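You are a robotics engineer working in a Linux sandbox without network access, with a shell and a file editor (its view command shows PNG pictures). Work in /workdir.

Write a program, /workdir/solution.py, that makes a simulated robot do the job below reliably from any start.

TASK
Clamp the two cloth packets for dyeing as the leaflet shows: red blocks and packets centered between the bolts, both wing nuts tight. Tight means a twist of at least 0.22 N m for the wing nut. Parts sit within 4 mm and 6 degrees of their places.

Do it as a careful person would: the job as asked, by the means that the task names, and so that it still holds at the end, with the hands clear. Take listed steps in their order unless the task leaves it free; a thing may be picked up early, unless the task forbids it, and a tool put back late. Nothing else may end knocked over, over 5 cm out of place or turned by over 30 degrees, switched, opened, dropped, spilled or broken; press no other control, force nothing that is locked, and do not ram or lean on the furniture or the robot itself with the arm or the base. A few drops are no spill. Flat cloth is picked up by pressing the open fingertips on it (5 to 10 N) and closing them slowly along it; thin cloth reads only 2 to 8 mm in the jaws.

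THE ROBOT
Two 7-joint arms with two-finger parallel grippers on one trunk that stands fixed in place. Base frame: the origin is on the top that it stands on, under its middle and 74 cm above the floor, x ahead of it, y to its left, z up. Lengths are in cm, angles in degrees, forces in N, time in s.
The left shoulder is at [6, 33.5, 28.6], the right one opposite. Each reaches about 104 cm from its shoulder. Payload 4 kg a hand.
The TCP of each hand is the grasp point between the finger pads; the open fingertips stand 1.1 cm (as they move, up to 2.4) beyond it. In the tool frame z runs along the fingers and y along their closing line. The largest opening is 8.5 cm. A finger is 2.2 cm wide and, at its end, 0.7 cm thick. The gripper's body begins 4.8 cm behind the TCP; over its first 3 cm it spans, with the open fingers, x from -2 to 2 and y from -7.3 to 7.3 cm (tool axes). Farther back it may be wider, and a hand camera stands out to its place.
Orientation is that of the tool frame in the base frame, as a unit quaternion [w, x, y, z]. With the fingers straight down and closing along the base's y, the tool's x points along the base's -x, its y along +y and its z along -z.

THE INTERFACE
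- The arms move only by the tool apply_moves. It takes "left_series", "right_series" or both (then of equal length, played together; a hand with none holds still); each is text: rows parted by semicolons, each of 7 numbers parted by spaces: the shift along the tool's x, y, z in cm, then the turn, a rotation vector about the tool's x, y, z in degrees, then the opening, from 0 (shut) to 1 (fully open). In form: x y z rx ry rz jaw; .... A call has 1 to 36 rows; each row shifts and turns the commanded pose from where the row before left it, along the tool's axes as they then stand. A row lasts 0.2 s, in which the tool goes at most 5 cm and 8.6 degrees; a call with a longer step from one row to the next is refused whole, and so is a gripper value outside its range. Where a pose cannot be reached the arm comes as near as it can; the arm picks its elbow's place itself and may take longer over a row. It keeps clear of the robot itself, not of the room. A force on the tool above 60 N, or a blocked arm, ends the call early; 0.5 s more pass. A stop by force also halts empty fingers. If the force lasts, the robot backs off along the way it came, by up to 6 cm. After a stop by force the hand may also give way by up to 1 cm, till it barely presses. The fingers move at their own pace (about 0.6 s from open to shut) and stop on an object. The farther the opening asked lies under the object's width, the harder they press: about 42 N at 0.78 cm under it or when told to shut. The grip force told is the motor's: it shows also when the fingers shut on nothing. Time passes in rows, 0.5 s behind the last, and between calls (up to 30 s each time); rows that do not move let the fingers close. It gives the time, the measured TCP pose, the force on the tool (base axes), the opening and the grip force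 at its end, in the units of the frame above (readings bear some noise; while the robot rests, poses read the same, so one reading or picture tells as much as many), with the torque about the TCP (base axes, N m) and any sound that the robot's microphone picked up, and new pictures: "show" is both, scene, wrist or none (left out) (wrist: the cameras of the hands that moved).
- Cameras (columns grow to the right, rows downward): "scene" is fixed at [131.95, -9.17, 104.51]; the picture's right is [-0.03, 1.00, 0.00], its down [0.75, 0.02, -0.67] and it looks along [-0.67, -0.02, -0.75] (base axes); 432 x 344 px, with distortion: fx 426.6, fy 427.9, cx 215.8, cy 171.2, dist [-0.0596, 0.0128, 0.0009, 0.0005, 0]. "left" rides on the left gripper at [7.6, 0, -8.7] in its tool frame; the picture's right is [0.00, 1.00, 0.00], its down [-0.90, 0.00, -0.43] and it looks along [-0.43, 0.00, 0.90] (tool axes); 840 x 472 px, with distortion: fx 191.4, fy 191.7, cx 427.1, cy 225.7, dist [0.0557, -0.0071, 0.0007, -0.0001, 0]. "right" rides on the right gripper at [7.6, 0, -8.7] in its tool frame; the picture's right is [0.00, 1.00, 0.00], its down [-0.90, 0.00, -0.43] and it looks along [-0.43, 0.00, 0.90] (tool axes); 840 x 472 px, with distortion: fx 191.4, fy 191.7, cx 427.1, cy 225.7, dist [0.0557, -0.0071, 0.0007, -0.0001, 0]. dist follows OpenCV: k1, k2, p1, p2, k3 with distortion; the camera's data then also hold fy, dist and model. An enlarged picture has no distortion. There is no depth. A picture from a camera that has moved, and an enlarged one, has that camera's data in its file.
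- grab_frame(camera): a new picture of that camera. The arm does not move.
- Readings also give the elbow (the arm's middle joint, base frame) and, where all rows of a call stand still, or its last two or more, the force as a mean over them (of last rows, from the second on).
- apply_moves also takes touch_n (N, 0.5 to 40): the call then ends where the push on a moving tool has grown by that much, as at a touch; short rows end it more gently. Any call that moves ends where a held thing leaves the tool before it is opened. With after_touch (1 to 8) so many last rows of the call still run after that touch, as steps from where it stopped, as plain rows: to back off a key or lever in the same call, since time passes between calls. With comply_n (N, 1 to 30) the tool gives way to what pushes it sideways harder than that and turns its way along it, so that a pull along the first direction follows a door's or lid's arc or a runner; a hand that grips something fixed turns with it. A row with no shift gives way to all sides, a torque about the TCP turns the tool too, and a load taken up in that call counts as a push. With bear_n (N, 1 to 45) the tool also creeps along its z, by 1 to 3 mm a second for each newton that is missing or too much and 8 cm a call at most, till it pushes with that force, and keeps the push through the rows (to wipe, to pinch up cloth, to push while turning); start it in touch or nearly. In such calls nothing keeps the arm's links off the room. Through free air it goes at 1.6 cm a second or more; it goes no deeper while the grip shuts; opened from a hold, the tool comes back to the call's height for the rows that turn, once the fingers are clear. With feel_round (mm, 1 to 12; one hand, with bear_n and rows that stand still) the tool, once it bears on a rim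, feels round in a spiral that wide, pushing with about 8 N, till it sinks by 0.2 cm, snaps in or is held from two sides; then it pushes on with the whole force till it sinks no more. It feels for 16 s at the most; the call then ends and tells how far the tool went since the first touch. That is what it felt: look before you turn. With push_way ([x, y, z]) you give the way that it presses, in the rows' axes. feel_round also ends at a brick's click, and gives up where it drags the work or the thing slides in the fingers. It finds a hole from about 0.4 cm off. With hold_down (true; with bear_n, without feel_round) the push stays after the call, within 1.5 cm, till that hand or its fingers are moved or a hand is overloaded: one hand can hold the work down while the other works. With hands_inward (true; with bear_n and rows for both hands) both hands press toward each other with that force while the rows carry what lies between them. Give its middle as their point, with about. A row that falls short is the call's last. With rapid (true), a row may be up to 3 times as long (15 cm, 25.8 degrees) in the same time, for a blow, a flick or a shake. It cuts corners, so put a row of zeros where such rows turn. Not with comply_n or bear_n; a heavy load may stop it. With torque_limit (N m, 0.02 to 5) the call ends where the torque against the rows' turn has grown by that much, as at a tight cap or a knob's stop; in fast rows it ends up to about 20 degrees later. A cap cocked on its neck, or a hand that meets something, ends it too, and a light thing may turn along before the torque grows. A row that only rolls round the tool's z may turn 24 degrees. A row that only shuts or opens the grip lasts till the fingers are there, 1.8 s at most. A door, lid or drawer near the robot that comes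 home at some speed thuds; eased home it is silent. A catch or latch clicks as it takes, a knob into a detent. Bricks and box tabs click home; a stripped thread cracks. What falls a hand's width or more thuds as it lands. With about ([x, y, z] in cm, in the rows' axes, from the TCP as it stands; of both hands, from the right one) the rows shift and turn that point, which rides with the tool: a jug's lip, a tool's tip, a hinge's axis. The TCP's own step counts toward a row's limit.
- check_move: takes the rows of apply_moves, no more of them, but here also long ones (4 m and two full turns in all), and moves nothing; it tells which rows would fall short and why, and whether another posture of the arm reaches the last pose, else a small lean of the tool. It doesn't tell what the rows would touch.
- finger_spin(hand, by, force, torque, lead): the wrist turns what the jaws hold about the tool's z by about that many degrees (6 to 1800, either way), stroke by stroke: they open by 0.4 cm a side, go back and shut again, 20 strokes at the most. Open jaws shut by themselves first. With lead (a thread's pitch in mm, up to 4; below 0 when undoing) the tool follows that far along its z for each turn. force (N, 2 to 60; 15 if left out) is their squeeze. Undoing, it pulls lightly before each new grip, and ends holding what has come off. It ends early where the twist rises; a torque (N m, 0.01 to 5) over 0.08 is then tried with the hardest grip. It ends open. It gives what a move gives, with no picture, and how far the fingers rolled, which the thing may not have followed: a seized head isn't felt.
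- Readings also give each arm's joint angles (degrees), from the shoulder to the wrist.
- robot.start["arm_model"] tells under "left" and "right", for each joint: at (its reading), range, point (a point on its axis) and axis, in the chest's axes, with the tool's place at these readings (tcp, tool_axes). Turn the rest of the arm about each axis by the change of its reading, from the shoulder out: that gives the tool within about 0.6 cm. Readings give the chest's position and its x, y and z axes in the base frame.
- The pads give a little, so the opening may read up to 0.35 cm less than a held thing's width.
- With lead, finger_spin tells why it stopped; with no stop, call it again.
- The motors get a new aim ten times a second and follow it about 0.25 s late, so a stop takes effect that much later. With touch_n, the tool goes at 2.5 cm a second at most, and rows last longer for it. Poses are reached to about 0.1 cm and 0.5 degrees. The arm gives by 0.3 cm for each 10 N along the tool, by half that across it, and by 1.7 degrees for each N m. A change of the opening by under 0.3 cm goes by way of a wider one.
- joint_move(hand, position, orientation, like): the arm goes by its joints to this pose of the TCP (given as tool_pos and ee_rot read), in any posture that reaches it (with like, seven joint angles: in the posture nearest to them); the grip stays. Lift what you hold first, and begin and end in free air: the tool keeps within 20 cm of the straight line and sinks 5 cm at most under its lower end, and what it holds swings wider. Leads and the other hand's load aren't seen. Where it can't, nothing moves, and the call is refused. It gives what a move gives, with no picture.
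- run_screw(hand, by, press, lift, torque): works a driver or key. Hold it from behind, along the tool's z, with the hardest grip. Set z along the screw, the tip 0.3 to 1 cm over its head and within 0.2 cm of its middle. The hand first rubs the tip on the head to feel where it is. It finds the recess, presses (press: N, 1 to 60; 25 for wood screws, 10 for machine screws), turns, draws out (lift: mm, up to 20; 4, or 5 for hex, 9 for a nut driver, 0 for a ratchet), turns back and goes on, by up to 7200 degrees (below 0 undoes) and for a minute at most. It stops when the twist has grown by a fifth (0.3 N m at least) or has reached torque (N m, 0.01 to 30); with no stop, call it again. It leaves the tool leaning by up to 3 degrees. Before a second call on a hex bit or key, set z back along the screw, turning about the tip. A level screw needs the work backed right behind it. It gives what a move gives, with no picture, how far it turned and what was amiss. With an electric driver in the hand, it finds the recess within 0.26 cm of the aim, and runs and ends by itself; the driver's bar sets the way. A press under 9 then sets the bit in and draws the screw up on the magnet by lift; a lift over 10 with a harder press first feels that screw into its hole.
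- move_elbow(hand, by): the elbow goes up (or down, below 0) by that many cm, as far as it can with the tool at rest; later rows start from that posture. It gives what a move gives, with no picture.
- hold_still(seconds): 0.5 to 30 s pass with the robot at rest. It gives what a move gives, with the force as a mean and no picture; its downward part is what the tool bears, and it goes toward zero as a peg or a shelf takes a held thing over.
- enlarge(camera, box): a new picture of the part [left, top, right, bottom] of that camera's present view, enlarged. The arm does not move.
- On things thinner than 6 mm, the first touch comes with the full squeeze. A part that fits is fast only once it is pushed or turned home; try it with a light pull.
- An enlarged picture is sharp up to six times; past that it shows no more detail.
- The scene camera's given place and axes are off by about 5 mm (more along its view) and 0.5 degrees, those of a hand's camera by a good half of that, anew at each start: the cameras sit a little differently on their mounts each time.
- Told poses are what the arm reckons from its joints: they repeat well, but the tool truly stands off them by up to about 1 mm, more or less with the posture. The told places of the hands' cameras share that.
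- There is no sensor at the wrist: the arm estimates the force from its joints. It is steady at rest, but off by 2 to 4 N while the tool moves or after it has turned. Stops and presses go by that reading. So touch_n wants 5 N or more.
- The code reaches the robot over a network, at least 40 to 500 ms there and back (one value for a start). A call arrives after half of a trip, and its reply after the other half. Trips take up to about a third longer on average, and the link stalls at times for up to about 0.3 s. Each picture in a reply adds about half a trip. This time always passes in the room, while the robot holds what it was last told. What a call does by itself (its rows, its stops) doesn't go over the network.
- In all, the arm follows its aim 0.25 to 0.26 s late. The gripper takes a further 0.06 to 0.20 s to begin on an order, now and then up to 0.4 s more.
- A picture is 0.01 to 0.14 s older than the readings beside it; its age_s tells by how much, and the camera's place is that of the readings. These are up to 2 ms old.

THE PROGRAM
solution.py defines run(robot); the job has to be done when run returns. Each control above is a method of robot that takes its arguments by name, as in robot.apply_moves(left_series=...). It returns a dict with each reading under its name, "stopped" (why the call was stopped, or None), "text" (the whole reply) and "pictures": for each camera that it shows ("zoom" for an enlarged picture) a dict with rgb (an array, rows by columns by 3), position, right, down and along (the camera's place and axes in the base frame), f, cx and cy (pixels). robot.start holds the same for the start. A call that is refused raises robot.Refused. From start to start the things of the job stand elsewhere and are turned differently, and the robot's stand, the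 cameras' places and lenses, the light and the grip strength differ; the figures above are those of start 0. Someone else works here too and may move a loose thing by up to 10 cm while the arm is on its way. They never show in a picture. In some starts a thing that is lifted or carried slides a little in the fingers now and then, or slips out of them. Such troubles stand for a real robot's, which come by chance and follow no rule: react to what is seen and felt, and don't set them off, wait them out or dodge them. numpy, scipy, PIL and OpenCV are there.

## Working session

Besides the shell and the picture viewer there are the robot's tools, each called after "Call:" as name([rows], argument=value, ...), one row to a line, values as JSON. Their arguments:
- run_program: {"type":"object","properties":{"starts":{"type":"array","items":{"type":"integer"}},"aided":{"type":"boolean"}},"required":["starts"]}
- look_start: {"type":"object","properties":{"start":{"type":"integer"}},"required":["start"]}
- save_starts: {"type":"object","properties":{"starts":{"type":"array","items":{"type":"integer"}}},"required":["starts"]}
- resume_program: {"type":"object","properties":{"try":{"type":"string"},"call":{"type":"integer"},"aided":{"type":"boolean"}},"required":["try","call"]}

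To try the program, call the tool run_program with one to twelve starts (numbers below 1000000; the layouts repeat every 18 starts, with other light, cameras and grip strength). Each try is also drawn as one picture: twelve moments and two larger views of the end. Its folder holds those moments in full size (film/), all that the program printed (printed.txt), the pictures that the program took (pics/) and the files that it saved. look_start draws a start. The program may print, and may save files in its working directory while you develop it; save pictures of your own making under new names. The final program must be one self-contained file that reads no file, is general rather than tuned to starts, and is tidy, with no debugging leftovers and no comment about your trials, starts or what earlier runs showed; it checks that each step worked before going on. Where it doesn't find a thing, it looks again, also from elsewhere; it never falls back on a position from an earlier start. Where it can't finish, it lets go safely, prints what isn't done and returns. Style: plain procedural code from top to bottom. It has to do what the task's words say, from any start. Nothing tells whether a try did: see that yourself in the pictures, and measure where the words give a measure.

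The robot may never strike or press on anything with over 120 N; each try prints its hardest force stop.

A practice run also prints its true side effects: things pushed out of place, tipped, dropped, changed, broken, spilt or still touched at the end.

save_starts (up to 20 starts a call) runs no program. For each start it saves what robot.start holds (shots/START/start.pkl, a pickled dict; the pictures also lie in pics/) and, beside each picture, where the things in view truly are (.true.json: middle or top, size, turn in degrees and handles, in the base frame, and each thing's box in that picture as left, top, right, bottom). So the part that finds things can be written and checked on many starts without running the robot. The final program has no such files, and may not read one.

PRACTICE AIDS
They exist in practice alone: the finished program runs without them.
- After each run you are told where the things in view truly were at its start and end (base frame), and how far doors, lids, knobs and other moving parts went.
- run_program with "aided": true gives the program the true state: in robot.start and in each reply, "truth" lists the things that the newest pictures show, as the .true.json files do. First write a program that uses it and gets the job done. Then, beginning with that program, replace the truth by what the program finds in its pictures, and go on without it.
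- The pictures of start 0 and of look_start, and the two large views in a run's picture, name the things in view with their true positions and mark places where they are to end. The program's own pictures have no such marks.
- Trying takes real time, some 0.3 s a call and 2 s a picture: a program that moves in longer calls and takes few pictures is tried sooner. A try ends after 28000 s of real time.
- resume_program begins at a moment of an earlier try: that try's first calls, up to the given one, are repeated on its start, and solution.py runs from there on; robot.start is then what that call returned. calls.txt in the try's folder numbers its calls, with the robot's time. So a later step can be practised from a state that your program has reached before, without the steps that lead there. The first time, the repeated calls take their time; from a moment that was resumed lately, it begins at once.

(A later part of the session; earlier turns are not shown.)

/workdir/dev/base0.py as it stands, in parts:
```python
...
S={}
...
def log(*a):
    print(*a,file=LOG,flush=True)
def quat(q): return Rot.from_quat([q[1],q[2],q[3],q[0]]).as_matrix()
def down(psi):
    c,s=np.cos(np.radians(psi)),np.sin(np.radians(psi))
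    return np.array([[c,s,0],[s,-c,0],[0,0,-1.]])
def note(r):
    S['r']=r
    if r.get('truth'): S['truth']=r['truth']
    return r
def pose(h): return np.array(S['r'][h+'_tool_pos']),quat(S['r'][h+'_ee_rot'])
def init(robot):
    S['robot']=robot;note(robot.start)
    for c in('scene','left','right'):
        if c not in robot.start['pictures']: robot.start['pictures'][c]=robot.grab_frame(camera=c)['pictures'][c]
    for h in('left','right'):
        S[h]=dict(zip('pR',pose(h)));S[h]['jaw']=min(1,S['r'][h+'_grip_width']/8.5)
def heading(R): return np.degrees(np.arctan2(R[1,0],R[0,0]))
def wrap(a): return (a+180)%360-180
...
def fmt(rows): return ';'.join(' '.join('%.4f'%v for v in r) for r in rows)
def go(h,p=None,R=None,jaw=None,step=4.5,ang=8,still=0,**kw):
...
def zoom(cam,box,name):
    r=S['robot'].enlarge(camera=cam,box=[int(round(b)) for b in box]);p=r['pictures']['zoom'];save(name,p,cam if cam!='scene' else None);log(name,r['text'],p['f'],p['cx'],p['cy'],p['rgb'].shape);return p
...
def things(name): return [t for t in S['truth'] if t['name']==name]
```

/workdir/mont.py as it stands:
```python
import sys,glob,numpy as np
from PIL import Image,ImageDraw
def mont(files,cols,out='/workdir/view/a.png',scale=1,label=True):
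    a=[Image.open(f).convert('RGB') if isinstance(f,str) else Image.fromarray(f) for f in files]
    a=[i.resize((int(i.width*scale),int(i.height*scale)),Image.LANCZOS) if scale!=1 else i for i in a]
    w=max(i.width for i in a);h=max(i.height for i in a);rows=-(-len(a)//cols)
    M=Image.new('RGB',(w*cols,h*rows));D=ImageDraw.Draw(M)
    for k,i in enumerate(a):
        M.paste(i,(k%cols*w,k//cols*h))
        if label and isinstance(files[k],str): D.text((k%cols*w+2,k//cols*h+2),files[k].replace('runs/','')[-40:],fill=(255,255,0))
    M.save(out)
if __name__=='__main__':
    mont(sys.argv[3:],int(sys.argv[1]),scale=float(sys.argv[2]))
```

```bash
cd /workdir/runs/009_start11; grep -v ^sp[0-9] log.txt; python3 ../../mont.py 4 0.45 sp?.png
```

```text
turn 189.5 [46.39, 8.04, 14.41] psi -45 F [-1.8, 2.6, 4.2] T [-0.1, 0.18, 0.16] w 1.56 28.3 J7 6.0 None [] [([46.4, -0.1, 9.9], -90.0, 0), ([46.4, 8.0, 12.7], 136.0, 0)] []
turn 191.3 [46.4, 8.03, 14.39] psi -90 F [-0.2, 3.4, 4.6] T [-0.11, 0.28, 0.1] w 1.56 28.3 J7 43.6 None [] [([46.4, -0.1, 9.9], -90.0, 0), ([46.4, 8.0, 12.6], 92.0, 0)] []
turn 193.1 [46.46, 8.02, 14.4] psi -135 F [4.4, 1.0, 3.6] T [-0.22, 0.49, 0.11] w 1.56 28.3 J7 81.5 None [] [([46.5, -0.1, 9.9], -90.0, 0), ([46.5, 8.0, 12.6], 47.0, 0)] []
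turn 194.9 [46.41, 8.03, 14.37] psi 180 F [6.0, 2.4, 3.9] T [-0.29, 0.75, 0.29] w 1.56 28.3 J7 119.3 None [] [([46.4, -0.1, 9.9], -90.0, 0), ([46.5, 8.0, 12.6], 2.0, 0)] []
spin 212.8 [46.4, 8.06, 14.33] psi 180 F [6.8, 0.3, 4.0] T [-0.34, 0.92, 0.29] w 2.44 0.1 J7 119.4 None ['fingers rolled', 'strokes'] [([46.5, -0.1, 9.9], -90.0, 0), ([46.5, 8.0, 12.6], -23.0, 0)] ['fingers rolled: 180.0', 'strokes: 2']
look 214.2 [46.4, 8.06, 14.33] psi 180 F [6.5, 0.5, 3.9] T [-0.37, 0.88, 0.33] w 2.44 0.1 J7 119.4 None [] [([46.5, -0.1, 9.9], -90.0, 0), ([46.5, 8.0, 12.6], -23.0, 0)] []
spin 232.3 [46.5, 8.05, 14.26] psi 180 F [5.4, 0.8, 3.2] T [-0.54, 0.67, 0.18] w 2.24 0.1 J7 120.0 None ['fingers rolled', 'strokes'] [([46.5, -0.1, 9.9], -90.0, 0), ([46.5, 8.0, 12.6], -23.0, 0)] ['fingers rolled: 180.0', 'strokes: 2']
look 233.8 [46.5, 8.05, 14.26] psi 180 F [5.2, 0.6, 3.4] T [-0.52, 0.61, 0.15] w 2.24 0.0 J7 119.9 None [] [([46.5, -0.1, 9.9], -90.0, 0), ([46.5, 8.0, 12.6], -23.0, 0)] []
spin 251.9 [46.46, 8.08, 14.15] psi 180 F [6.3, 1.5, 3.5] T [-0.47, 0.78, 0.31] w 2.24 0.1 J7 120.0 None ['fingers rolled', 'strokes'] [([46.5, -0.1, 9.9], -90.0, 0), ([46.5, 8.0, 12.6], -23.0, 0)] ['fingers rolled: 180.0', 'strokes: 2']
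look 253.4 [46.46, 8.08, 14.15] psi 180 F [6.2, 1.5, 3.4] T [-0.47, 0.78, 0.23] w 2.24 0.1 J7 120.0 None [] [([46.5, -0.1, 9.9], -90.0, 0), ([46.5, 8.0, 12.6], -23.0, 0)] []
spin 271.2 [46.54, 8.05, 14.08] psi 180 F [5.8, 0.3, 4.4] T [-0.48, 0.62, 0.23] w 2.24 0.0 J7 120.0 None ['fingers rolled', 'strokes'] [([46.5, -0.1, 9.9], -90.0, 0), ([46.5, 8.0, 12.6], -23.0, 0)] ['fingers rolled: 180.0', 'strokes: 2']
look 272.8 [46.54, 8.05, 14.08] psi 180 F [5.6, 0.1, 4.2] T [-0.45, 0.6, 0.24] w 2.24 0.1 J7 120.0 None [] [([46.5, -0.1, 9.9], -90.0, 0), ([46.5, 8.0, 12.6], -23.0, 0)] []
```

View /workdir/view/a.png

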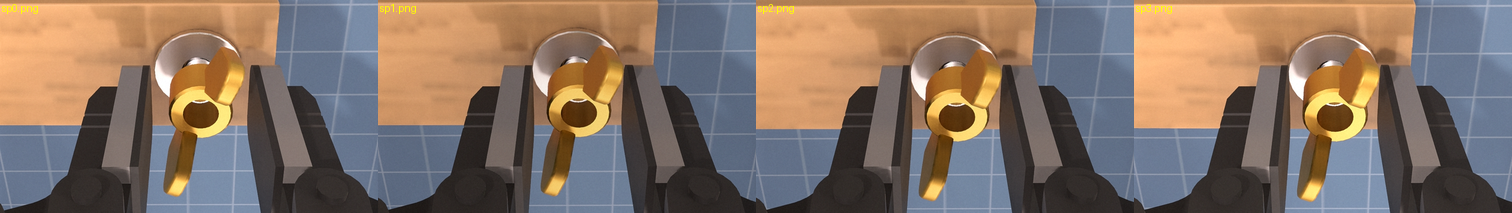

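```bash
cd /workdir; sed -n '130,145p' runs/009_start11/calls.txt | cut -c1-60; cat > dev/e6.py <<'E'
exec(open('/workdir/dev/e5.py').read().split('def run')[0]) if False else None
def brief(tag,r,h='left'):
    note(r);log(tag,r['t'],r[h+'_tool_pos'],'psi',round(heading(pose(h)[1])),'F',r[h+'_force'],'Tz',r[h+'_wrist_torque'][2],'w',r[h+'_grip_width'],r[h+'_gripper_force'],'J7',r[h+'_joint angles'][6],(r['stopped'] or '')[:70],[(t['centre'][2],t['yaw'],t['tilt']) for t in r.get('truth',[]) if t['name'] in('wing nut','clamp bar') and t['centre'][2]>5], [l for l in r['text'].split('\n') if not l.startswith(('left_','right','chest','t:','left joints','stopped'))])
    return r
def tip(w): return 2.42-5.7+np.sqrt(5.7**2-(w/2-.55)**2)
def precise(h,p,R):
    go(h,p,R)
    for k in range(4):
        e=np.array(p)-pose(h)[0]
        if np.abs(e[:2]).max()<.035: break
        go(h,S[h]['p']+e*[.8,.8,0])
def strokes(robot,n,lim=.3):
    o=5.4/8.5
    for k in range(n):
        r=robot.apply_moves(left_series=fmt([[0]*6+[o]]+[[0,0,0,0,0,-22.5,o]]*8+[[0]*6+[o]]+[[0]*6+[0]]))
        r=brief('turn',robot.apply_moves(left_series=fmt([[0,0,.0625/12,0,0,15,0]]*12),torque_limit=lim,show='wrist' if k%4==3 else 'none'))
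        if r['stopped']: break
def run(robot):
    init(robot);h='left';off=np.array([-.08,-.05,0]);c=np.array([46.5,0,0])+off
    robot.apply_moves(left_series=fmt([[0]*6+[.64]]))
    note(robot.hold_still(seconds=.5));S[h].update(p=pose(h)[0],R=down(heading(pose(h)[1])),jaw=.64)
    precise(h,[c[0],8+c[1],14.4],down(0));precise(h,[c[0],8+c[1],14.4],down(-180+1e-3)) if False else None
    robot.apply_moves(left_series=fmt([[0]*6+[0]]))
    brief('turn',robot.apply_moves(left_series=fmt([[0,0,.0625/12,0,0,15,0]]*12),torque_limit=.3))
    strokes(robot,9)
    robot.apply_moves(left_series=fmt([[0]*6+[.64]]+[[0,0,-2,0,0,0,.64]]*2))
    note(robot.hold_still(seconds=.5));S[h].update(p=pose(h)[0],R=down(heading(pose(h)[1])),jaw=.64)
    n=np.array([50.5,28,0])+off
    go(h,n+[0,0,17],down(-50),jaw=3.1/8.5);precise(h,n+[0,0,6.5],down(-50));go(h,S[h]['p']*[1,1,0]+[0,0,1.45+tip(1.6)],step=1.5);go(h,jaw=0,still=5)
    go(h,S[h]['p']*[1,1,0]+[0,0,17]);b=c-[0,8,0]
    go(h,b+[0,0,17],down(45));precise(h,b+[0,0,15],down(45));go(h,S[h]['p']-[0,0,1.2],step=.08,touch_n=6)
    brief('first',robot.apply_moves(left_series=fmt([[0,0,0,0,0,15,0]]*12),bear_n=4,show='wrist'))
    strokes(robot,22)
    for k in range(3):
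        brief('more',robot.apply_moves(left_series=fmt([[0,0,0,0,0,3,0]]*3),show='wrist'))
    zoom(h,[360,225,500,305],'end')
E
cat dev/base0.py dev/e6.py > solution.py
```

```text
130 182.8 s apply_moves
131 183.5 s apply_moves
132 184.3 s apply_moves
133 184.4 s enlarge
134 187.4 s apply_moves
135 187.5 s grab_frame
136 187.6 s grab_frame
137 187.7 s grab_frame
138 189.5 s apply_moves
139 191.3 s apply_moves
140 193.1 s apply_moves
141 194.9 s apply_moves
142 212.8 s finger_spin
143 212.8 s enlarge
144 214.2 s hold_still
145 232.3 s finger_spin
```

Call:
resume_program(try="009_start11", call=141, aided=true)

```text
start 11: the program ran to its end; ended at 258 s after 35 calls; force stops 0; side effects: clamp nut is still touched; picture: runs/010_start11/film.png
truly, at the start (base frame, cm): resist block middle [58.5, -19.0, 1.8], turned 90.0 degrees; cloth packet middle [41.5, -23.0, 1.9], turned 93.0 degrees; cloth packet middle [50.0, -23.0, 1.9], turned 86.0 degrees; resist block middle [57.7, -28.9, 1.8], turned -40.0 degrees; clamp bar middle [62.2, 1.3, 1.9], turned -63.0 degrees; steel washer middle [58.5, 20.0, 2.0], turned 90.0 degrees; steel washer middle [50.5, 20.0, 2.0], turned 90.0 degrees; wing nut middle [58.5, 28.0, 2.2], turned 110.0 degrees; wing nut middle [50.5, 28.0, 2.2], turned 130.0 degrees; clamp base middle [46.5, 0.0, 6.4], turned 90.0 degrees; project board middle [50.5, 0.0, 1.0], turned 90.0 degrees; clamp leaflet middle [17.4, -5.1, 13.3], turned 94.0 degrees
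truly, at the end (base frame, cm): cloth packet middle [46.3, -0.2, 5.4], turned 90.0 degrees; cloth packet middle [46.4, -0.2, 7.0], turned 89.0 degrees; resist block middle [46.3, -0.2, 8.4], turned 48.0 degrees; clamp bar middle [46.4, -0.2, 9.9], turned -90.0 degrees; steel washer middle [46.5, 7.8, 10.8], turned 89.0 degrees; steel washer middle [46.4, -8.1, 10.8], turned 95.0 degrees; wing nut middle [46.5, 7.8, 12.5], turned 74.0 degrees; wing nut middle [46.5, -8.2, 12.6], turned -129.0 degrees; clamp base middle [46.5, -0.2, 6.4], turned 90.0 degrees; project board middle [50.5, 0.0, 1.0], turned 90.0 degrees; clamp leaflet middle [17.4, -5.1, 13.3], turned 94.0 degrees
```

```bash
cd /workdir/runs/010_start11; grep -E '^(turn|first|more)' log.txt | cut -c1-260
```

```text
turn 211.6 [46.39, 7.99, 14.26] psi -163 F [4.2, 1.8, 4.4] Tz 0.26 w 1.56 41.0 J7 103.1 stopped in row 12 (left hand): the torque grew by the amount asked; th [(9.9, -90.0, 0), (12.6, -159.0, 0)] []
turn 219.8 [46.33, 7.89, 14.22] psi -111 F [1.6, -0.9, 1.2] Tz 0.2 w 1.56 40.7 J7 75.3 stopped in row 9 (left hand): the torque grew by the amount asked; the [(9.9, -90.0, 0), (12.5, 74.0, 0)] []
first 246.1 [46.47, -8.11, 14.29] psi -135 F [3.1, 0.2, 6.1] Tz 0.16 w 1.44 40.6 J7 80.5  [(9.9, -89.0, 0), (12.5, 74.0, 0), (12.6, 66.0, 0)] []
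turn 254.6 [46.48, -8.07, 14.12] psi -125 F [1.8, 0.2, 2.9] Tz 0.02 w 1.44 40.8 J7 59.6 stopped in row 12 (left hand): the torque grew by the amount asked; th [(9.9, -90.0, 0), (12.5, 74.0, 0), (12.6, -102.0, 0)] []
more 255.7 [46.48, -8.08, 14.11] psi -134 F [2.5, -1.6, 2.3] Tz 0.15 w 1.44 40.6 J7 67.8  [(9.9, -90.0, 0), (12.5, 74.0, 0), (12.6, -112.0, 0)] []
more 256.9 [46.49, -8.08, 14.11] psi -143 F [2.4, -0.3, 2.0] Tz 0.26 w 1.44 40.2 J7 75.6  [(9.9, -90.0, 0), (12.5, 74.0, 0), (12.6, -120.0, 0)] []
more 258.2 [46.49, -8.08, 14.11] psi -152 F [3.4, 0.0, 4.4] Tz 0.33 w 1.44 40.3 J7 83.7  [(9.9, -90.0, 0), (12.5, 74.0, 0), (12.6, -129.0, 0)] []
```

```bash
cd /workdir; tail -8 runs/010_start11/calls.txt; python3 - <<'E'
s=open('dev/e6.py').read().split('def strokes')[0]
s+='''
def stroke(robot,parts=1,back=180):
    o=5.4/8.5
    r=robot.apply_moves(left_series=fmt([[0]*6+[o]]+[[0,0,0,0,0,-back/8,o]]*8+[[0]*6+[o]]+[[0]*6+[0]]));a=r['left_wrist_torque'][2]
    T=[]
    for k in range(parts):
        n=12//parts
        r=robot.apply_moves(left_series=fmt([[0,0,.0625/12,0,0,15,0]]*n),torque_limit=1.0,show='wrist' if k==parts-1 else 'none');T.append(r['left_wrist_torque'][2])
        if r['stopped']: break
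    brief('turn %s %s'%(a,T),r)
    return r
def run(robot):
    init(robot);h='left'
    for k in range(8): stroke(robot,3,180)
    robot.apply_moves(left_series=fmt([[0]*6+[.64]]+[[0,0,-2,0,0,0,.64]]*2))
    note(robot.hold_still(seconds=.5));S[h].update(p=pose(h)[0],R=down(heading(pose(h)[1])),jaw=.64)
    go(h,[46.42,7.75,18],down(74-22));precise(h,[46.42,7.75,14.2],down(74-22))
    robot.apply_moves(left_series=fmt([[0]*6+[0]]))
    brief('turn',robot.apply_moves(left_series=fmt([[0,0,.0625/12,0,0,15,0]]*12)))
    for k in range(8): stroke(robot,3,180)
'''
open('dev/e7.py','w').write(s)
E
cat dev/base0.py dev/e7.py > solution.py
```

```text
169 240.9 s apply_moves
170 246.1 s apply_moves
171 251.2 s apply_moves
172 254.6 s apply_moves
173 255.7 s apply_moves
174 256.9 s apply_moves
175 258.2 s apply_moves
176 258.3 s enlarge
```

Call:
resume_program(try="010_start11", call=175, aided=true)

```text
start 11: the program ran to its end; ended at 420 s after 74 calls; force stops 0; side effects: clamp washer is still touched; clamp nut is still touched; picture: runs/011_start11/film.png
truly, at the start (base frame, cm): resist block middle [58.5, -19.0, 1.8], turned 90.0 degrees; cloth packet middle [41.5, -23.0, 1.9], turned 93.0 degrees; cloth packet middle [50.0, -23.0, 1.9], turned 86.0 degrees; resist block middle [57.7, -28.9, 1.8], turned -40.0 degrees; clamp bar middle [62.2, 1.3, 1.9], turned -63.0 degrees; steel washer middle [58.5, 20.0, 2.0], turned 90.0 degrees; steel washer middle [50.5, 20.0, 2.0], turned 90.0 degrees; wing nut middle [58.5, 28.0, 2.2], turned 110.0 degrees; wing nut middle [50.5, 28.0, 2.2], turned 130.0 degrees; clamp base middle [46.5, 0.0, 6.4], turned 90.0 degrees; project board middle [50.5, 0.0, 1.0], turned 90.0 degrees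; clamp leaflet middle [17.4, -5.1, 13.3], turned 94.0 degrees
truly, at the end (base frame, cm): cloth packet middle [46.4, -0.3, 5.4], turned 90.0 degrees; cloth packet middle [46.4, -0.2, 7.0], turned 90.0 degrees; resist block middle [46.4, -0.3, 8.4], turned 49.0 degrees; clamp bar middle [46.5, -0.2, 9.9], turned -89.0 degrees; steel washer middle [46.5, 7.8, 10.7], turned -152.0 degrees; steel washer middle [46.6, -8.2, 10.9], turned 62.0 degrees; wing nut middle [46.5, 7.7, 12.0], turned -105.0 degrees; wing nut middle [46.6, -8.3, 12.1], turned -130.0 degrees; clamp base middle [46.6, -0.3, 6.4], turned 90.0 degrees; project board middle [50.5, 0.0, 1.0], turned 90.0 degrees; clamp leaflet middle [17.4, -5.1, 13.3], turned 94.0 degrees
```

```bash
cd /workdir/runs/011_start11; grep -E '^(turn|first|more)' log.txt | cut -c1-260
```

```text
turn -0.05 [-0.1, 0.18, 0.02] 268.7 [46.52, -8.07, 14.06] psi -152 F [2.8, -2.0, 2.1] Tz 0.02 w 1.44 40.7 J7 75.9  [(9.9, -89.0, 0), (12.5, 74.0, 0), (12.6, 51.0, 0)] []
turn -0.08 [-0.03, -0.11, 0.36] 277.6 [46.53, -8.09, 13.97] psi -152 F [2.4, -3.4, -0.4] Tz 0.36 w 1.44 40.8 J7 76.0  [(9.9, -89.0, 0), (12.5, 74.0, 0), (12.4, -129.0, 0)] []
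turn 0.14 [-0.04, 0.13, 0.12] 287.0 [46.52, -8.07, 13.87] psi -152 F [4.8, 0.6, 2.0] Tz 0.12 w 1.44 40.8 J7 75.5  [(9.9, -90.0, 0), (12.5, 74.0, 0), (12.4, 50.0, 0)] []
turn -0.17 [0.02, 0.13, -0.06] 295.8 [46.48, -8.09, 13.63] psi -152 F [1.6, 0.8, 1.8] Tz -0.06 w 1.44 40.7 J7 75.6  [(9.9, -90.0, 0), (12.5, 74.0, 0), (12.3, -129.0, 0)] []
turn -0.15 [0.04, 0.08, 0.01] 304.5 [46.44, -8.11, 13.51] psi -152 F [1.3, -2.1, 3.0] Tz 0.01 w 1.44 40.7 J7 75.1  [(9.9, -90.0, 0), (12.5, 73.0, 0), (12.2, 51.0, 0)] []
turn -0.03 [-0.23, 0.25, 0.02] 313.2 [46.48, -8.11, 13.37] psi -152 F [0.6, -2.4, 1.4] Tz 0.02 w 1.44 40.6 J7 75.4  [(9.9, -90.0, 0), (12.5, 74.0, 0), (12.2, -129.0, 0)] []
turn -0.16 [-0.08, 0.01, 0.16] 321.9 [46.36, -8.12, 13.29] psi -152 F [0.2, 1.3, 1.1] Tz 0.16 w 1.44 40.2 J7 75.6  [(9.9, -91.0, 0), (12.5, 73.0, 0), (12.1, 50.0, 0)] []
turn 0.04 [0.02, -0.03, 0.33] 331.3 [46.45, -8.04, 13.15] psi -152 F [2.2, 0.6, 3.0] Tz 0.33 w 1.44 40.4 J7 75.0  [(10.0, -89.0, 2), (12.5, 74.0, 0), (12.1, -130.0, 0)] []
turn 347.2 [46.52, 7.96, 14.0] psi -127 F [1.4, 4.2, 2.6] Tz 0.01 w 1.44 40.8 J7 56.4  [(9.9, -89.0, 0), (12.5, -106.0, 0), (12.1, -130.0, 0)] []
turn 0.15 [-0.03, -0.01, 0.1] 356.5 [46.57, 7.82, 13.92] psi -128 F [0.8, 2.9, 1.3] Tz 0.1 w 1.44 40.6 J7 73.4  [(9.9, -89.0, 0), (12.4, 74.0, 0), (12.1, -130.0, 0)] []
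turn 0.03 [-0.11, 0.1, 0.23] 365.7 [46.57, 7.87, 13.76] psi -128 F [3.6, 4.5, 1.1] Tz 0.23 w 1.44 39.9 J7 73.5  [(9.9, -89.0, 0), (12.3, -106.0, 0), (12.1, -130.0, 0)] []
turn -0.1 [0.08, 0.03, 0.05] 374.6 [46.51, 7.82, 13.61] psi -128 F [1.6, 3.0, 1.6] Tz 0.05 w 1.44 40.6 J7 73.5  [(9.9, -89.0, 0), (12.3, 74.0, 0), (12.1, -130.0, 0)] []
turn 0.01 [-0.17, 0.08, 0.03] 383.6 [46.42, 7.83, 13.53] psi -128 F [4.0, 1.3, 1.8] Tz 0.03 w 1.44 40.7 J7 72.8  [(9.9, -89.0, 0), (12.2, -106.0, 0), (12.1, -130.0, 0)] []
turn -0.17 [0.15, -0.03, 0.12] 392.8 [46.43, 7.79, 13.36] psi -128 F [3.7, -1.0, 2.6] Tz 0.12 w 1.44 41.0 J7 72.6  [(9.9, -89.0, 0), (12.1, 75.0, 0), (12.1, -130.0, 0)] []
turn -0.15 [0.11, -0.02, 0.1] 401.8 [46.43, 7.79, 13.28] psi -128 F [0.3, 2.6, 2.5] Tz 0.1 w 1.44 40.9 J7 71.0  [(9.9, -89.0, 0), (12.1, -105.0, 0), (12.1, -130.0, 0)] []
turn -0.06 [0.06, 0.05, 0.3] 411.2 [46.5, 7.84, 13.2] psi -128 F [3.6, 1.4, -0.2] Tz 0.3 w 1.44 41.4 J7 70.2  [(9.9, -89.0, 1), (12.0, 75.0, 0), (12.1, -130.0, 0)] []
turn 0.06 [0.05, 0.13, 0.39] 420.1 [46.44, 7.79, 13.13] psi -128 F [3.9, 1.7, 4.0] Tz 0.39 w 1.44 41.1 J7 67.4  [(9.9, -89.0, 1), (12.0, -105.0, 0), (12.1, -130.0, 0)] []
```

```bash
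cd /workdir; tail -1 runs/011_start11/calls.txt; python3 - <<'E'
s=open('dev/e6.py').read().split('def strokes')[0]
s+='''
def run(robot):
    init(robot);h='left';o=.64
    robot.apply_moves(left_series=fmt([[0]*6+[o]]+[[0,0,-2,0,0,0,o]]*2))
    Tz=lambda r:r['left_wrist_torque'][2]
    log('rest',[Tz(robot.hold_still(seconds=.5)) for k in range(10)])
    log('rest3',[Tz(robot.hold_still(seconds=3)) for k in range(6)])
    for sg in(-1,1):
        L=[]
        for k in range(12):
            r=robot.apply_moves(left_series=fmt([[0,0,0,0,0,15*sg,o]]))
            L.append((Tz(r),Tz(robot.hold_still(seconds=.5)),Tz(robot.hold_still(seconds=2))))
        log('free',sg,L,np.mean(L,0),np.std(L,0))
    for lim in(.1,.15,.2,.3):
        for st in (15,4):
            robot.apply_moves(left_series=fmt([[0,0,0,0,0,-20,o]]*6+[[0,0,0,0,0,10,o]]*2))
            p0=heading(quat(robot.hold_still(seconds=.5)['left_ee_rot']))
            r=robot.apply_moves(left_series=fmt([[0,0,0,0,0,st,o]]*int(100/st)),torque_limit=lim)
            log('lim',lim,st,round(wrap(p0-heading(quat(r['left_ee_rot'])))),r['stopped'])
            d=wrap(heading(quat(r['left_ee_rot']))+128)
            robot.apply_moves(left_series=fmt([[0,0,0,0,0,d/6,o]]*6))
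    r=robot.apply_moves(left_series=fmt([[0,0,.004,0,0,0,o]]*30));log('z',r['left_tool_pos'])
    r=robot.apply_moves(left_series=fmt([[0,0,.004,0,0,0,o]]*36));log('z',r['left_tool_pos'])
    r=robot.apply_moves(left_series=fmt([[0,0,.006,0,0,0,o]]*36));log('z',r['left_tool_pos'])
    r=robot.apply_moves(left_series=fmt([[0,0,.006,0,0,0,o]]*36));log('z',r['left_tool_pos'])
'''
open('dev/e8.py','w').write(s)
E
cat dev/base0.py dev/e8.py > solution.py
```

```text
249 420.1 s apply_moves
```

Call:
resume_program(try="011_start11", call=249, aided=true)

```text
start 11: the program ran to its end; ended at 663 s after 127 calls; force stops 0; side effects: none; picture: runs/012_start11/film.png
truly, at the start (base frame, cm): resist block middle [58.5, -19.0, 1.8], turned 90.0 degrees; cloth packet middle [41.5, -23.0, 1.9], turned 93.0 degrees; cloth packet middle [50.0, -23.0, 1.9], turned 86.0 degrees; resist block middle [57.7, -28.9, 1.8], turned -40.0 degrees; clamp bar middle [62.2, 1.3, 1.9], turned -63.0 degrees; steel washer middle [58.5, 20.0, 2.0], turned 90.0 degrees; steel washer middle [50.5, 20.0, 2.0], turned 90.0 degrees; wing nut middle [58.5, 28.0, 2.2], turned 110.0 degrees; wing nut middle [50.5, 28.0, 2.2], turned 130.0 degrees; clamp base middle [46.5, 0.0, 6.4], turned 90.0 degrees; project board middle [50.5, 0.0, 1.0], turned 90.0 degrees; clamp leaflet middle [17.4, -5.1, 13.3], turned 94.0 degrees
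truly, at the end (base frame, cm): cloth packet middle [46.4, -0.3, 5.4], turned 90.0 degrees; cloth packet middle [46.4, -0.2, 7.0], turned 90.0 degrees; resist block middle [46.4, -0.3, 8.4], turned 49.0 degrees; clamp bar middle [46.5, -0.3, 9.9], turned -89.0 degrees; steel washer middle [46.5, 7.8, 10.8], turned -152.0 degrees; steel washer middle [46.6, -8.3, 10.8], turned 62.0 degrees; wing nut middle [46.5, 7.7, 12.0], turned -105.0 degrees; wing nut middle [46.6, -8.3, 12.1], turned -130.0 degrees; clamp base middle [46.6, -0.3, 6.4], turned 90.0 degrees; project board middle [50.5, 0.0, 1.0], turned 90.0 degrees; clamp leaflet middle [17.4, -5.1, 13.3], turned 94.0 degrees
```

```bash
cd /workdir/runs/012_start11; cat log.txt | cut -c1-460
```

```text
rest [-0.01, -0.01, -0.02, -0.01, -0.01, 0.02, 0.05, 0.04, 0.02, 0.01]
rest3 [0.03, 0.02, -0.06, -0.03, 0.0, 0.06]
free -1 [(0.0, 0.08, 0.04), (0.01, -0.02, 0.01), (-0.1, 0.01, 0.01), (-0.11, 0.0, 0.0), (-0.08, -0.08, -0.07), (-0.16, -0.1, -0.06), (-0.06, -0.08, -0.13), (-0.02, -0.11, -0.07), (-0.08, 0.03, -0.01), (-0.01, -0.01, 0.0), (-0.09, -0.06, -0.1), (-0.09, -0.07, -0.06)] [-0.06583333 -0.03416667 -0.03666667] [0.0490677  0.0557462  0.04972145]
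free 1 [(0.1, 0.11, 0.1), (-0.14, -0.1, -0.06), (0.05, 0.01, 0.01), (-0.08, -0.11, 0.02), (-0.05, -0.06, -0.02), (-0.08, -0.08, -0.02), (-0.14, -0.15, -0.2), (-0.2, -0.14, -0.11), (-0.16, -0.04, -0.08), (0.13, 0.02, 0.03), (0.03, -0.04, -0.09), (0.09, 0.13, 0.06)] [-0.0375 -0.0375 -0.03  ] [0.10863739 0.08661457 0.07916228]
lim 0.1 15 17 stopped in row 3 (left hand): the torque grew by the amount asked; the commanded pose is now the measured one
lim 0.1 4 55 stopped in row 15 (left hand): the torque grew by the amount asked; the commanded pose is now the measured one
lim 0.15 15 83 stopped in row 6 (left hand): the torque grew by the amount asked; the commanded pose is now the measured one
lim 0.15 4 100 None
lim 0.2 15 90 None
lim 0.2 4 90 stopped in row 23 (left hand): the torque grew by the amount asked; the commanded pose is now the measured one
lim 0.3 15 90 None
lim 0.3 4 100 None
z [46.33, 7.8, 17.06]
z [46.33, 7.8, 17.06]
z [46.34, 7.81, 16.64]
z [46.34, 7.81, 16.34]
```

```bash
cd /workdir; python3 - <<'E'
s=open('dev/e6.py').read().split('def strokes')[0].replace("in('wing nut','clamp bar')","in('wing nut','clamp bar','clamp base')")
s+='''
def run(robot):
    init(robot);h='left';o=.64
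    robot.apply_moves(left_series=fmt([[0]*6+[o]]+[[0,0,-.55,0,0,0,o]]))
    n=0
    for s in range(8):
        robot.apply_moves(left_series=fmt([[0]*6+[o]]+[[0,0,0,0,0,-22.5,o]]*8+[[0]*6+[o]]+[[0]*6+[0]]))
        for k in range(6):
            r=brief('turn%d'%s,robot.apply_moves(left_series=fmt([[0,0,0,0,0,10,0]]*3),show='wrist'))
            n+=r['left_wrist_torque'][2]>.7
            if n>=3: break
        if n>=3: break
    zoom(h,[360,225,500,305],'end')
    brief('open',robot.apply_moves(left_series=fmt([[0]*6+[o]]+[[0,0,-2,0,0,0,o]]*2),show='both'))
'''
open('dev/e9.py','w').write(s)
E
cat dev/base0.py dev/e9.py > solution.py
```

```text
(no output)
```

Call:
resume_program(try="011_start11", call=249, aided=true)

```text
start 11: the program ran to its end; ended at 526 s after 61 calls; force stops 0; side effects: none; picture: runs/013_start11/film.png
truly, at the start (base frame, cm): resist block middle [58.5, -19.0, 1.8], turned 90.0 degrees; cloth packet middle [41.5, -23.0, 1.9], turned 93.0 degrees; cloth packet middle [50.0, -23.0, 1.9], turned 86.0 degrees; resist block middle [57.7, -28.9, 1.8], turned -40.0 degrees; clamp bar middle [62.2, 1.3, 1.9], turned -63.0 degrees; steel washer middle [58.5, 20.0, 2.0], turned 90.0 degrees; steel washer middle [50.5, 20.0, 2.0], turned 90.0 degrees; wing nut middle [58.5, 28.0, 2.2], turned 110.0 degrees; wing nut middle [50.5, 28.0, 2.2], turned 130.0 degrees; clamp base middle [46.5, 0.0, 6.4], turned 90.0 degrees; project board middle [50.5, 0.0, 1.0], turned 90.0 degrees; clamp leaflet middle [17.4, -5.1, 13.3], turned 94.0 degrees
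truly, at the end (base frame, cm): cloth packet middle [37.1, 13.3, 5.4], turned -58.0 degrees; cloth packet middle [37.1, 13.3, 7.0], turned -58.0 degrees; resist block middle [37.1, 13.3, 8.5], turned -99.0 degrees; clamp bar middle [37.0, 13.0, 9.9], turned 124.0 degrees; steel washer middle [41.4, 6.3, 10.7], turned 59.0 degrees; steel washer middle [32.7, 19.6, 10.9], turned -84.0 degrees; wing nut middle [41.5, 6.3, 11.8], turned 38.0 degrees; wing nut middle [32.7, 19.7, 12.1], turned 86.0 degrees; clamp base middle [37.1, 13.0, 6.4], turned -57.0 degrees; project board middle [50.5, 0.0, 1.0], turned 90.0 degrees; clamp leaflet middle [17.4, -5.1, 13.3], turned 95.0 degrees
```

```bash
cd /workdir/runs/013_start11; cat log.txt | cut -c1-260
```

```text
turn0 427.3 [46.43, 7.74, 13.58] psi 22 F [0.8, 0.5, -0.6] Tz 0.0 w 1.44 40.9 J7 -4.5  [(9.9, -89.0, 0), (11.9, -135.0, 0), (12.1, -130.0, 0), (6.4, 90.0, 0)] []
turn0 428.5 [46.43, 7.79, 13.58] psi -8 F [0.7, -0.9, -1.1] Tz -0.15 w 1.44 40.1 J7 23.1  [(9.9, -89.0, 0), (11.9, -165.0, 0), (12.1, -130.0, 0), (6.4, 90.0, 0)] []
turn0 429.7 [46.45, 7.83, 13.56] psi -38 F [0.1, 2.0, 0.9] Tz -0.05 w 1.44 41.2 J7 49.8  [(9.9, -89.0, 0), (11.9, 165.0, 0), (12.1, -130.0, 0), (6.4, 90.0, 0)] []
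turn0 430.9 [46.46, 7.84, 13.55] psi -68 F [-0.1, 2.1, -0.3] Tz -0.01 w 1.44 41.2 J7 75.4  [(9.9, -89.0, 0), (11.9, 135.0, 0), (12.1, -130.0, 0), (6.4, 90.0, 0)] []
turn0 432.1 [46.5, 7.84, 13.54] psi -98 F [2.8, 2.0, -0.6] Tz 0.1 w 1.44 41.4 J7 101.5  [(9.9, -89.0, 0), (11.9, 105.0, 0), (12.1, -130.0, 0), (6.4, 90.0, 0)] []
turn0 433.4 [46.5, 7.82, 13.52] psi -128 F [4.3, 1.6, 1.5] Tz 0.14 w 1.44 40.4 J7 126.4  [(9.9, -89.0, 1), (11.9, 75.0, 0), (12.1, -130.0, 0), (6.4, 90.0, 0)] []
turn1 440.0 [46.45, 7.75, 13.53] psi 22 F [0.7, 0.0, -0.4] Tz -0.09 w 1.44 41.4 J7 -3.3  [(9.9, -89.0, 1), (11.9, 45.0, 0), (12.1, -130.0, 0), (6.4, 90.0, 0)] []
turn1 441.2 [46.44, 7.78, 13.52] psi -8 F [-0.6, -0.2, -0.7] Tz -0.12 w 1.44 40.7 J7 24.8  [(9.9, -89.0, 1), (11.9, 14.0, 0), (12.1, -130.0, 0), (6.4, 90.0, 0)] []
turn1 443.2 [46.41, 7.76, 13.56] psi -38 F [0.3, -1.5, -1.7] Tz -0.03 w 1.44 40.3 J7 51.5  [(9.9, -89.0, 1), (11.9, -15.0, 0), (12.1, -130.0, 0), (6.5, 90.0, 0)] []
turn1 444.4 [46.45, 7.78, 13.55] psi -68 F [1.4, -1.7, -1.0] Tz 0.09 w 1.44 40.8 J7 78.0  [(9.9, -89.0, 1), (11.9, -45.0, 0), (12.1, -130.0, 0), (6.5, 90.0, 0)] []
turn1 445.6 [46.42, 7.78, 13.58] psi -98 F [2.7, 0.4, 0.0] Tz 0.19 w 1.44 40.8 J7 104.5  [(10.0, -89.0, 1), (11.9, -75.0, 0), (12.1, -130.0, 0), (6.5, 90.0, 0)] []
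turn1 446.9 [46.46, 7.75, 13.62] psi -128 F [4.2, -0.8, 2.2] Tz 0.11 w 1.44 40.7 J7 129.0  [(10.0, -89.0, 1), (12.0, -104.0, 1), (12.1, -130.0, 1), (6.5, 90.0, 1)] []
turn2 453.8 [46.45, 7.79, 13.67] psi 22 F [2.1, 0.4, -0.7] Tz 0.05 w 1.44 41.0 J7 -2.6  [(9.9, -89.0, 1), (11.8, -134.0, 0), (12.1, -130.0, 0), (6.4, 90.0, 0)] []
turn2 455.0 [46.49, 7.82, 13.67] psi -8 F [-0.1, 1.7, -1.4] Tz 0.2 w 1.44 40.9 J7 25.0  [(9.9, -89.0, 1), (11.8, -163.0, 0), (12.1, -130.0, 0), (6.4, 90.0, 0)] []
turn2 456.2 [46.37, 7.59, 13.66] psi -38 F [0.5, -4.2, 0.4] Tz 0.27 w 1.48 41.1 J7 52.2  [(9.9, -105.0, 1), (11.8, 167.0, 0), (12.1, -146.0, 0), (6.4, 74.0, 0)] []
turn2 457.4 [46.37, 7.68, 13.68] psi -67 F [0.1, -1.3, 1.8] Tz 0.4 w 1.48 40.8 J7 78.7  [(9.9, -135.0, 1), (11.8, 138.0, 0), (12.1, -175.0, 0), (6.4, 44.0, 0)] []
turn2 458.7 [46.43, 7.78, 13.68] psi -98 F [3.4, -0.4, 0.0] Tz 0.17 w 1.44 40.9 J7 105.0  [(9.8, -167.0, 0), (11.8, 106.0, 1), (11.8, 153.0, 1), (6.3, 13.0, 1)] []
turn2 459.9 [46.43, 7.77, 13.67] psi -127 F [3.6, -2.3, 2.3] Tz 0.29 w 1.44 40.7 J7 130.7  [(9.8, 164.0, 0), (11.8, 77.0, 1), (11.8, 124.0, 1), (6.3, -17.0, 1)] []
turn3 466.2 [46.25, 7.81, 13.74] psi 25 F [-3.2, -1.3, 2.9] Tz 1.55 w 1.96 40.8 J7 -4.1  [(9.8, 147.0, 0), (11.8, 60.0, 0), (11.9, 109.0, 0), (6.4, -33.0, 1)] []
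turn3 467.5 [46.32, 7.5, 13.66] psi -7 F [-1.9, -3.9, 0.4] Tz 0.2 w 2.56 41.0 J7 26.1  [(9.8, 143.0, 0), (11.8, 56.0, 0), (11.9, 105.0, 0), (6.4, -37.0, 1)] []
turn3 469.1 [46.55, 7.63, 13.76] psi -38 F [1.1, -1.9, -0.9] Tz -0.04 w 0.0 32.5 J7 53.5 stopped in row 3 (left hand): the held thing left the tool; the comman [(9.8, 147.0, 1), (11.8, 61.0, 1), (11.8, 109.0, 1), (6.3, -33.0, 1)] []
turn3 470.3 [46.57, 7.58, 13.72] psi -68 F [1.5, -1.4, 0.8] Tz -0.13 w 0.0 32.0 J7 80.7  [(9.8, 147.0, 0), (11.8, 61.0, 0), (11.9, 109.0, 0), (6.3, -33.0, 1)] []
turn3 472.3 [46.56, 7.64, 13.68] psi -98 F [2.9, -0.5, 1.8] Tz 0.03 w 0.0 31.9 J7 106.9  [(9.8, 148.0, 1), (11.8, 62.0, 1), (11.8, 110.0, 1), (6.3, -33.0, 1)] []
turn3 473.5 [46.56, 7.66, 13.65] psi -128 F [2.4, -1.9, 2.2] Tz 0.03 w 0.0 32.0 J7 132.6  [(9.8, 148.0, 1), (11.8, 62.0, 1), (11.8, 110.0, 1), (6.3, -33.0, 1)] []
turn4 480.1 [46.53, 7.64, 13.69] psi 22 F [0.7, -0.2, -1.2] Tz -0.07 w 0.0 30.9 J7 -1.0  [(9.8, 146.0, 1), (11.8, 60.0, 1), (11.8, 108.0, 1), (6.3, -34.0, 1)] []
turn4 481.3 [46.53, 7.62, 13.69] psi -8 F [0.6, 0.4, -1.0] Tz -0.06 w 0.0 30.5 J7 26.5  [(9.8, 146.0, 1), (11.8, 60.0, 1), (11.8, 108.0, 1), (6.3, -34.0, 1)] []
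turn4 482.5 [46.58, 7.65, 13.67] psi -38 F [-0.2, 0.7, -1.0] Tz 0.03 w 0.0 30.2 J7 54.4  [(9.8, 146.0, 1), (11.8, 60.0, 1), (11.8, 108.0, 1), (6.3, -34.0, 1)] []
turn4 483.8 [46.56, 7.6, 13.74] psi -68 F [3.1, -0.3, -0.2] Tz -0.09 w 0.0 30.0 J7 80.8  [(9.8, 146.0, 1), (11.8, 60.0, 1), (11.8, 108.0, 1), (6.3, -34.0, 1)] []
turn4 485.0 [46.51, 7.62, 13.69] psi -98 F [2.5, -0.1, 1.0] Tz 0.0 w 0.0 30.3 J7 108.1  [(9.8, 146.0, 1), (11.8, 60.0, 1), (11.8, 108.0, 1), (6.3, -34.0, 1)] []
turn4 486.2 [46.54, 7.63, 13.72] psi -128 F [4.3, -0.4, 1.1] Tz 0.05 w 0.0 29.9 J7 134.2  [(9.8, 146.0, 1), (11.8, 60.0, 1), (11.8, 108.0, 1), (6.3, -34.0, 1)] []
turn5 492.8 [46.62, 7.59, 13.75] psi 22 F [-0.1, -0.1, 0.2] Tz -0.1 w 0.0 30.7 J7 -0.6  [(9.8, 141.0, 1), (11.9, 55.0, 1), (11.8, 103.0, 1), (6.3, -39.0, 1)] []
turn5 494.0 [46.54, 7.61, 13.7] psi -8 F [0.5, -0.6, -1.1] Tz -0.09 w 0.0 30.1 J7 27.8  [(9.8, 141.0, 1), (11.9, 55.0, 1), (11.8, 103.0, 1), (6.3, -39.0, 1)] []
turn5 495.3 [46.53, 7.58, 13.7] psi -38 F [1.1, -1.4, 0.7] Tz -0.17 w 0.0 30.1 J7 55.2  [(9.8, 141.0, 1), (11.9, 55.0, 1), (11.8, 103.0, 1), (6.3, -39.0, 1)] []
turn5 496.5 [46.57, 7.62, 13.66] psi -68 F [2.3, -0.1, 0.5] Tz 0.07 w 0.0 29.5 J7 82.5  [(9.8, 141.0, 1), (11.9, 55.0, 1), (11.8, 103.0, 1), (6.3, -39.0, 1)] []
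turn5 497.7 [46.57, 7.63, 13.73] psi -98 F [2.2, -1.5, 1.1] Tz 0.07 w 0.0 30.3 J7 109.1  [(9.8, 141.0, 1), (11.9, 55.0, 1), (11.8, 103.0, 1), (6.3, -39.0, 1)] []
turn5 498.9 [46.54, 7.56, 13.64] psi -128 F [5.0, 0.9, 1.0] Tz 0.15 w 0.0 29.9 J7 135.5  [(9.8, 141.0, 1), (11.9, 55.0, 1), (11.8, 103.0, 1), (6.3, -39.0, 1)] []
turn6 505.4 [46.57, 7.65, 13.7] psi 22 F [-0.3, -0.6, -1.7] Tz -0.19 w 0.0 33.5 J7 0.4  [(9.8, 131.0, 1), (11.9, 45.0, 2), (11.8, 93.0, 2), (6.3, -49.0, 2)] []
turn6 506.6 [46.57, 7.64, 13.72] psi -8 F [0.5, 0.5, -0.6] Tz 0.01 w 0.0 33.4 J7 28.3  [(9.8, 131.0, 1), (11.9, 45.0, 2), (11.8, 93.0, 2), (6.3, -49.0, 2)] []
turn6 507.9 [46.53, 7.57, 13.7] psi -38 F [1.5, -0.5, 0.6] Tz 0.11 w 0.0 33.2 J7 56.2  [(9.8, 131.0, 1), (11.9, 45.0, 2), (11.8, 93.0, 2), (6.3, -49.0, 2)] []
turn6 509.2 [46.61, 7.62, 13.67] psi -68 F [1.4, -0.2, 0.1] Tz -0.06 w 0.0 33.1 J7 83.5  [(9.8, 131.0, 1), (11.9, 45.0, 2), (11.8, 93.0, 2), (6.3, -49.0, 2)] []
turn6 510.5 [46.54, 7.64, 13.65] psi -98 F [2.5, -0.5, -0.2] Tz 0.05 w 0.0 32.4 J7 109.9  [(9.8, 131.0, 1), (11.9, 45.0, 2), (11.8, 93.0, 2), (6.3, -49.0, 2)] []
turn6 511.7 [46.56, 7.52, 13.67] psi -128 F [3.3, -0.3, 1.4] Tz 0.2 w 0.0 32.4 J7 136.2  [(9.8, 131.0, 1), (11.9, 45.0, 2), (11.8, 93.0, 2), (6.3, -49.0, 2)] []
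turn7 518.3 [46.56, 7.63, 13.66] psi 22 F [0.7, 0.1, -0.8] Tz -0.19 w 0.0 33.6 J7 0.7  [(9.9, 124.0, 1), (11.8, 38.0, 0), (12.1, 86.0, 0), (6.4, -57.0, 0)] []
turn7 519.5 [46.53, 7.62, 13.68] psi -8 F [1.0, -0.5, -0.7] Tz -0.06 w 0.0 32.8 J7 28.9  [(9.9, 124.0, 1), (11.8, 38.0, 0), (12.1, 86.0, 0), (6.4, -57.0, 0)] []
turn7 520.7 [46.54, 7.58, 13.69] psi -38 F [2.3, -1.0, -1.3] Tz -0.04 w 0.0 33.3 J7 56.8  [(9.9, 124.0, 1), (11.8, 38.0, 0), (12.1, 86.0, 0), (6.4, -57.0, 0)] []
turn7 521.9 [46.59, 7.65, 13.7] psi -68 F [0.0, -1.5, 0.5] Tz -0.16 w 0.0 33.4 J7 84.3  [(9.9, 124.0, 1), (11.8, 38.0, 0), (12.1, 86.0, 0), (6.4, -57.0, 0)] []
turn7 523.1 [46.58, 7.6, 13.72] psi -98 F [1.6, -1.7, 0.5] Tz 0.08 w 0.0 33.1 J7 111.4  [(9.9, 124.0, 1), (11.8, 38.0, 0), (12.1, 86.0, 0), (6.4, -57.0, 0)] []
turn7 524.3 [46.6, 7.64, 13.7] psi -128 F [4.2, 0.1, 2.1] Tz 0.19 w 0.0 32.8 J7 138.1  [(9.9, 124.0, 1), (11.8, 38.0, 0), (12.1, 86.0, 0), (6.4, -57.0, 0)] []
end 6.00 times; it has an f, cx and cy of its own 1148.7 402.8 4.1 (475, 840, 3)
open 526.4 [46.51, 7.59, 17.72] psi -128 F [4.1, 0.1, 0.7] Tz -0.05 w 5.48 0.0 J7 135.5  [(9.9, 124.0, 1), (11.8, 38.0, 0), (12.1, 86.0, 0), (6.4, -57.0, 0)] []
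```

```bash
cd /workdir; python3 - <<'E'
s=open('dev/e6.py').read().split('def strokes')[0].replace("in('wing nut','clamp bar')","in('wing nut','clamp bar','clamp base')")
s+='''
def tighten(robot,top,nmax):
    o=.64;Tz=lambda r:r['left_wrist_torque'][2];back=0
    for s in range(nmax):
        robot.apply_moves(left_series=fmt(([[0]*6+[o]]+[[0,0,0,0,0,-22.5,o]]*8 if s else [])+[[0]*6+[0]]))
        for k in range(9):
            r=brief('turn%d'%s,robot.apply_moves(left_series=fmt([[0,0,0,0,0,10,0]]*2),bear_n=20))
            if Tz(r)>top: break
        if Tz(r)>top: break
    a=[Tz(robot.hold_still(seconds=.5)) for k in range(3)]
    brief('open',robot.apply_moves(left_series=fmt([[0]*6+[.3]])))
    b=[Tz(robot.hold_still(seconds=.5)) for k in range(3)]
    log('held',a,'free',b)
def visit(robot,k):
    h='left'
    r=note(robot.apply_moves(left_series=fmt([[0]*6+[.64]]+[[0,0,-2,0,0,0,.64]]*2)))
    S[h].update(p=pose(h)[0],R=down(heading(pose(h)[1])),jaw=.64)
    n=sorted(things('wing nut'),key=lambda t:t['centre'][1])[k];c=np.array(n['centre'])+[-.08,-.05,0];psi=(n['yaw']-23+60)%180-60
    go(h,[c[0],c[1],17.5],down(psi));go(h,[c[0],c[1],c[2]-1.05+.4+2.41],step=2)
def run(robot):
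    init(robot);h='left';o=.64
    robot.apply_moves(left_series=fmt([[0]*6+[o]]+[[0,0,-.55,0,0,0,o]]))
    robot.apply_moves(left_series=fmt([[0]*6+[o]]+[[0,0,0,0,0,-22.5,o]]*8+[[0]*6+[o]]+[[0]*6+[0]]+[[0,0,0,0,0,22.5,0]]*8))
    visit(robot,0);tighten(robot,.55,6)
    visit(robot,1);tighten(robot,.55,2)
    visit(robot,0);tighten(robot,1.5,1)
'''
open('dev/e9.py','w').write(s)
E
cat dev/base0.py dev/e9.py > solution.py
```

```text
(no output)
```

Call:
resume_program(try="011_start11", call=249, aided=true)

```text
start 11: the program ran to its end; ended at 512 s after 65 calls; force stops 0; side effects: none; picture: runs/014_start11/film.png
truly, at the start (base frame, cm): resist block middle [58.5, -19.0, 1.8], turned 90.0 degrees; cloth packet middle [41.5, -23.0, 1.9], turned 93.0 degrees; cloth packet middle [50.0, -23.0, 1.9], turned 86.0 degrees; resist block middle [57.7, -28.9, 1.8], turned -40.0 degrees; clamp bar middle [62.2, 1.3, 1.9], turned -63.0 degrees; steel washer middle [58.5, 20.0, 2.0], turned 90.0 degrees; steel washer middle [50.5, 20.0, 2.0], turned 90.0 degrees; wing nut middle [58.5, 28.0, 2.2], turned 110.0 degrees; wing nut middle [50.5, 28.0, 2.2], turned 130.0 degrees; clamp base middle [46.5, 0.0, 6.4], turned 90.0 degrees; project board middle [50.5, 0.0, 1.0], turned 90.0 degrees; clamp leaflet middle [17.4, -5.1, 13.3], turned 94.0 degrees
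truly, at the end (base frame, cm): cloth packet middle [50.8, -15.9, 5.4], turned -61.0 degrees; cloth packet middle [50.8, -16.0, 7.0], turned -62.0 degrees; resist block middle [50.9, -15.9, 8.4], turned -103.0 degrees; clamp bar middle [50.7, -16.0, 9.9], turned 119.0 degrees; steel washer middle [54.5, -23.0, 10.7], turned 55.0 degrees; steel washer middle [46.9, -9.1, 10.8], turned -81.0 degrees; wing nut middle [54.5, -23.1, 11.9], turned -94.0 degrees; wing nut middle [46.9, -9.0, 11.9], turned 79.0 degrees; clamp base middle [50.7, -16.1, 6.4], turned -61.0 degrees; project board middle [50.5, 0.0, 1.0], turned 90.0 degrees; clamp leaflet middle [17.4, -5.1, 13.3], turned 94.0 degrees
```

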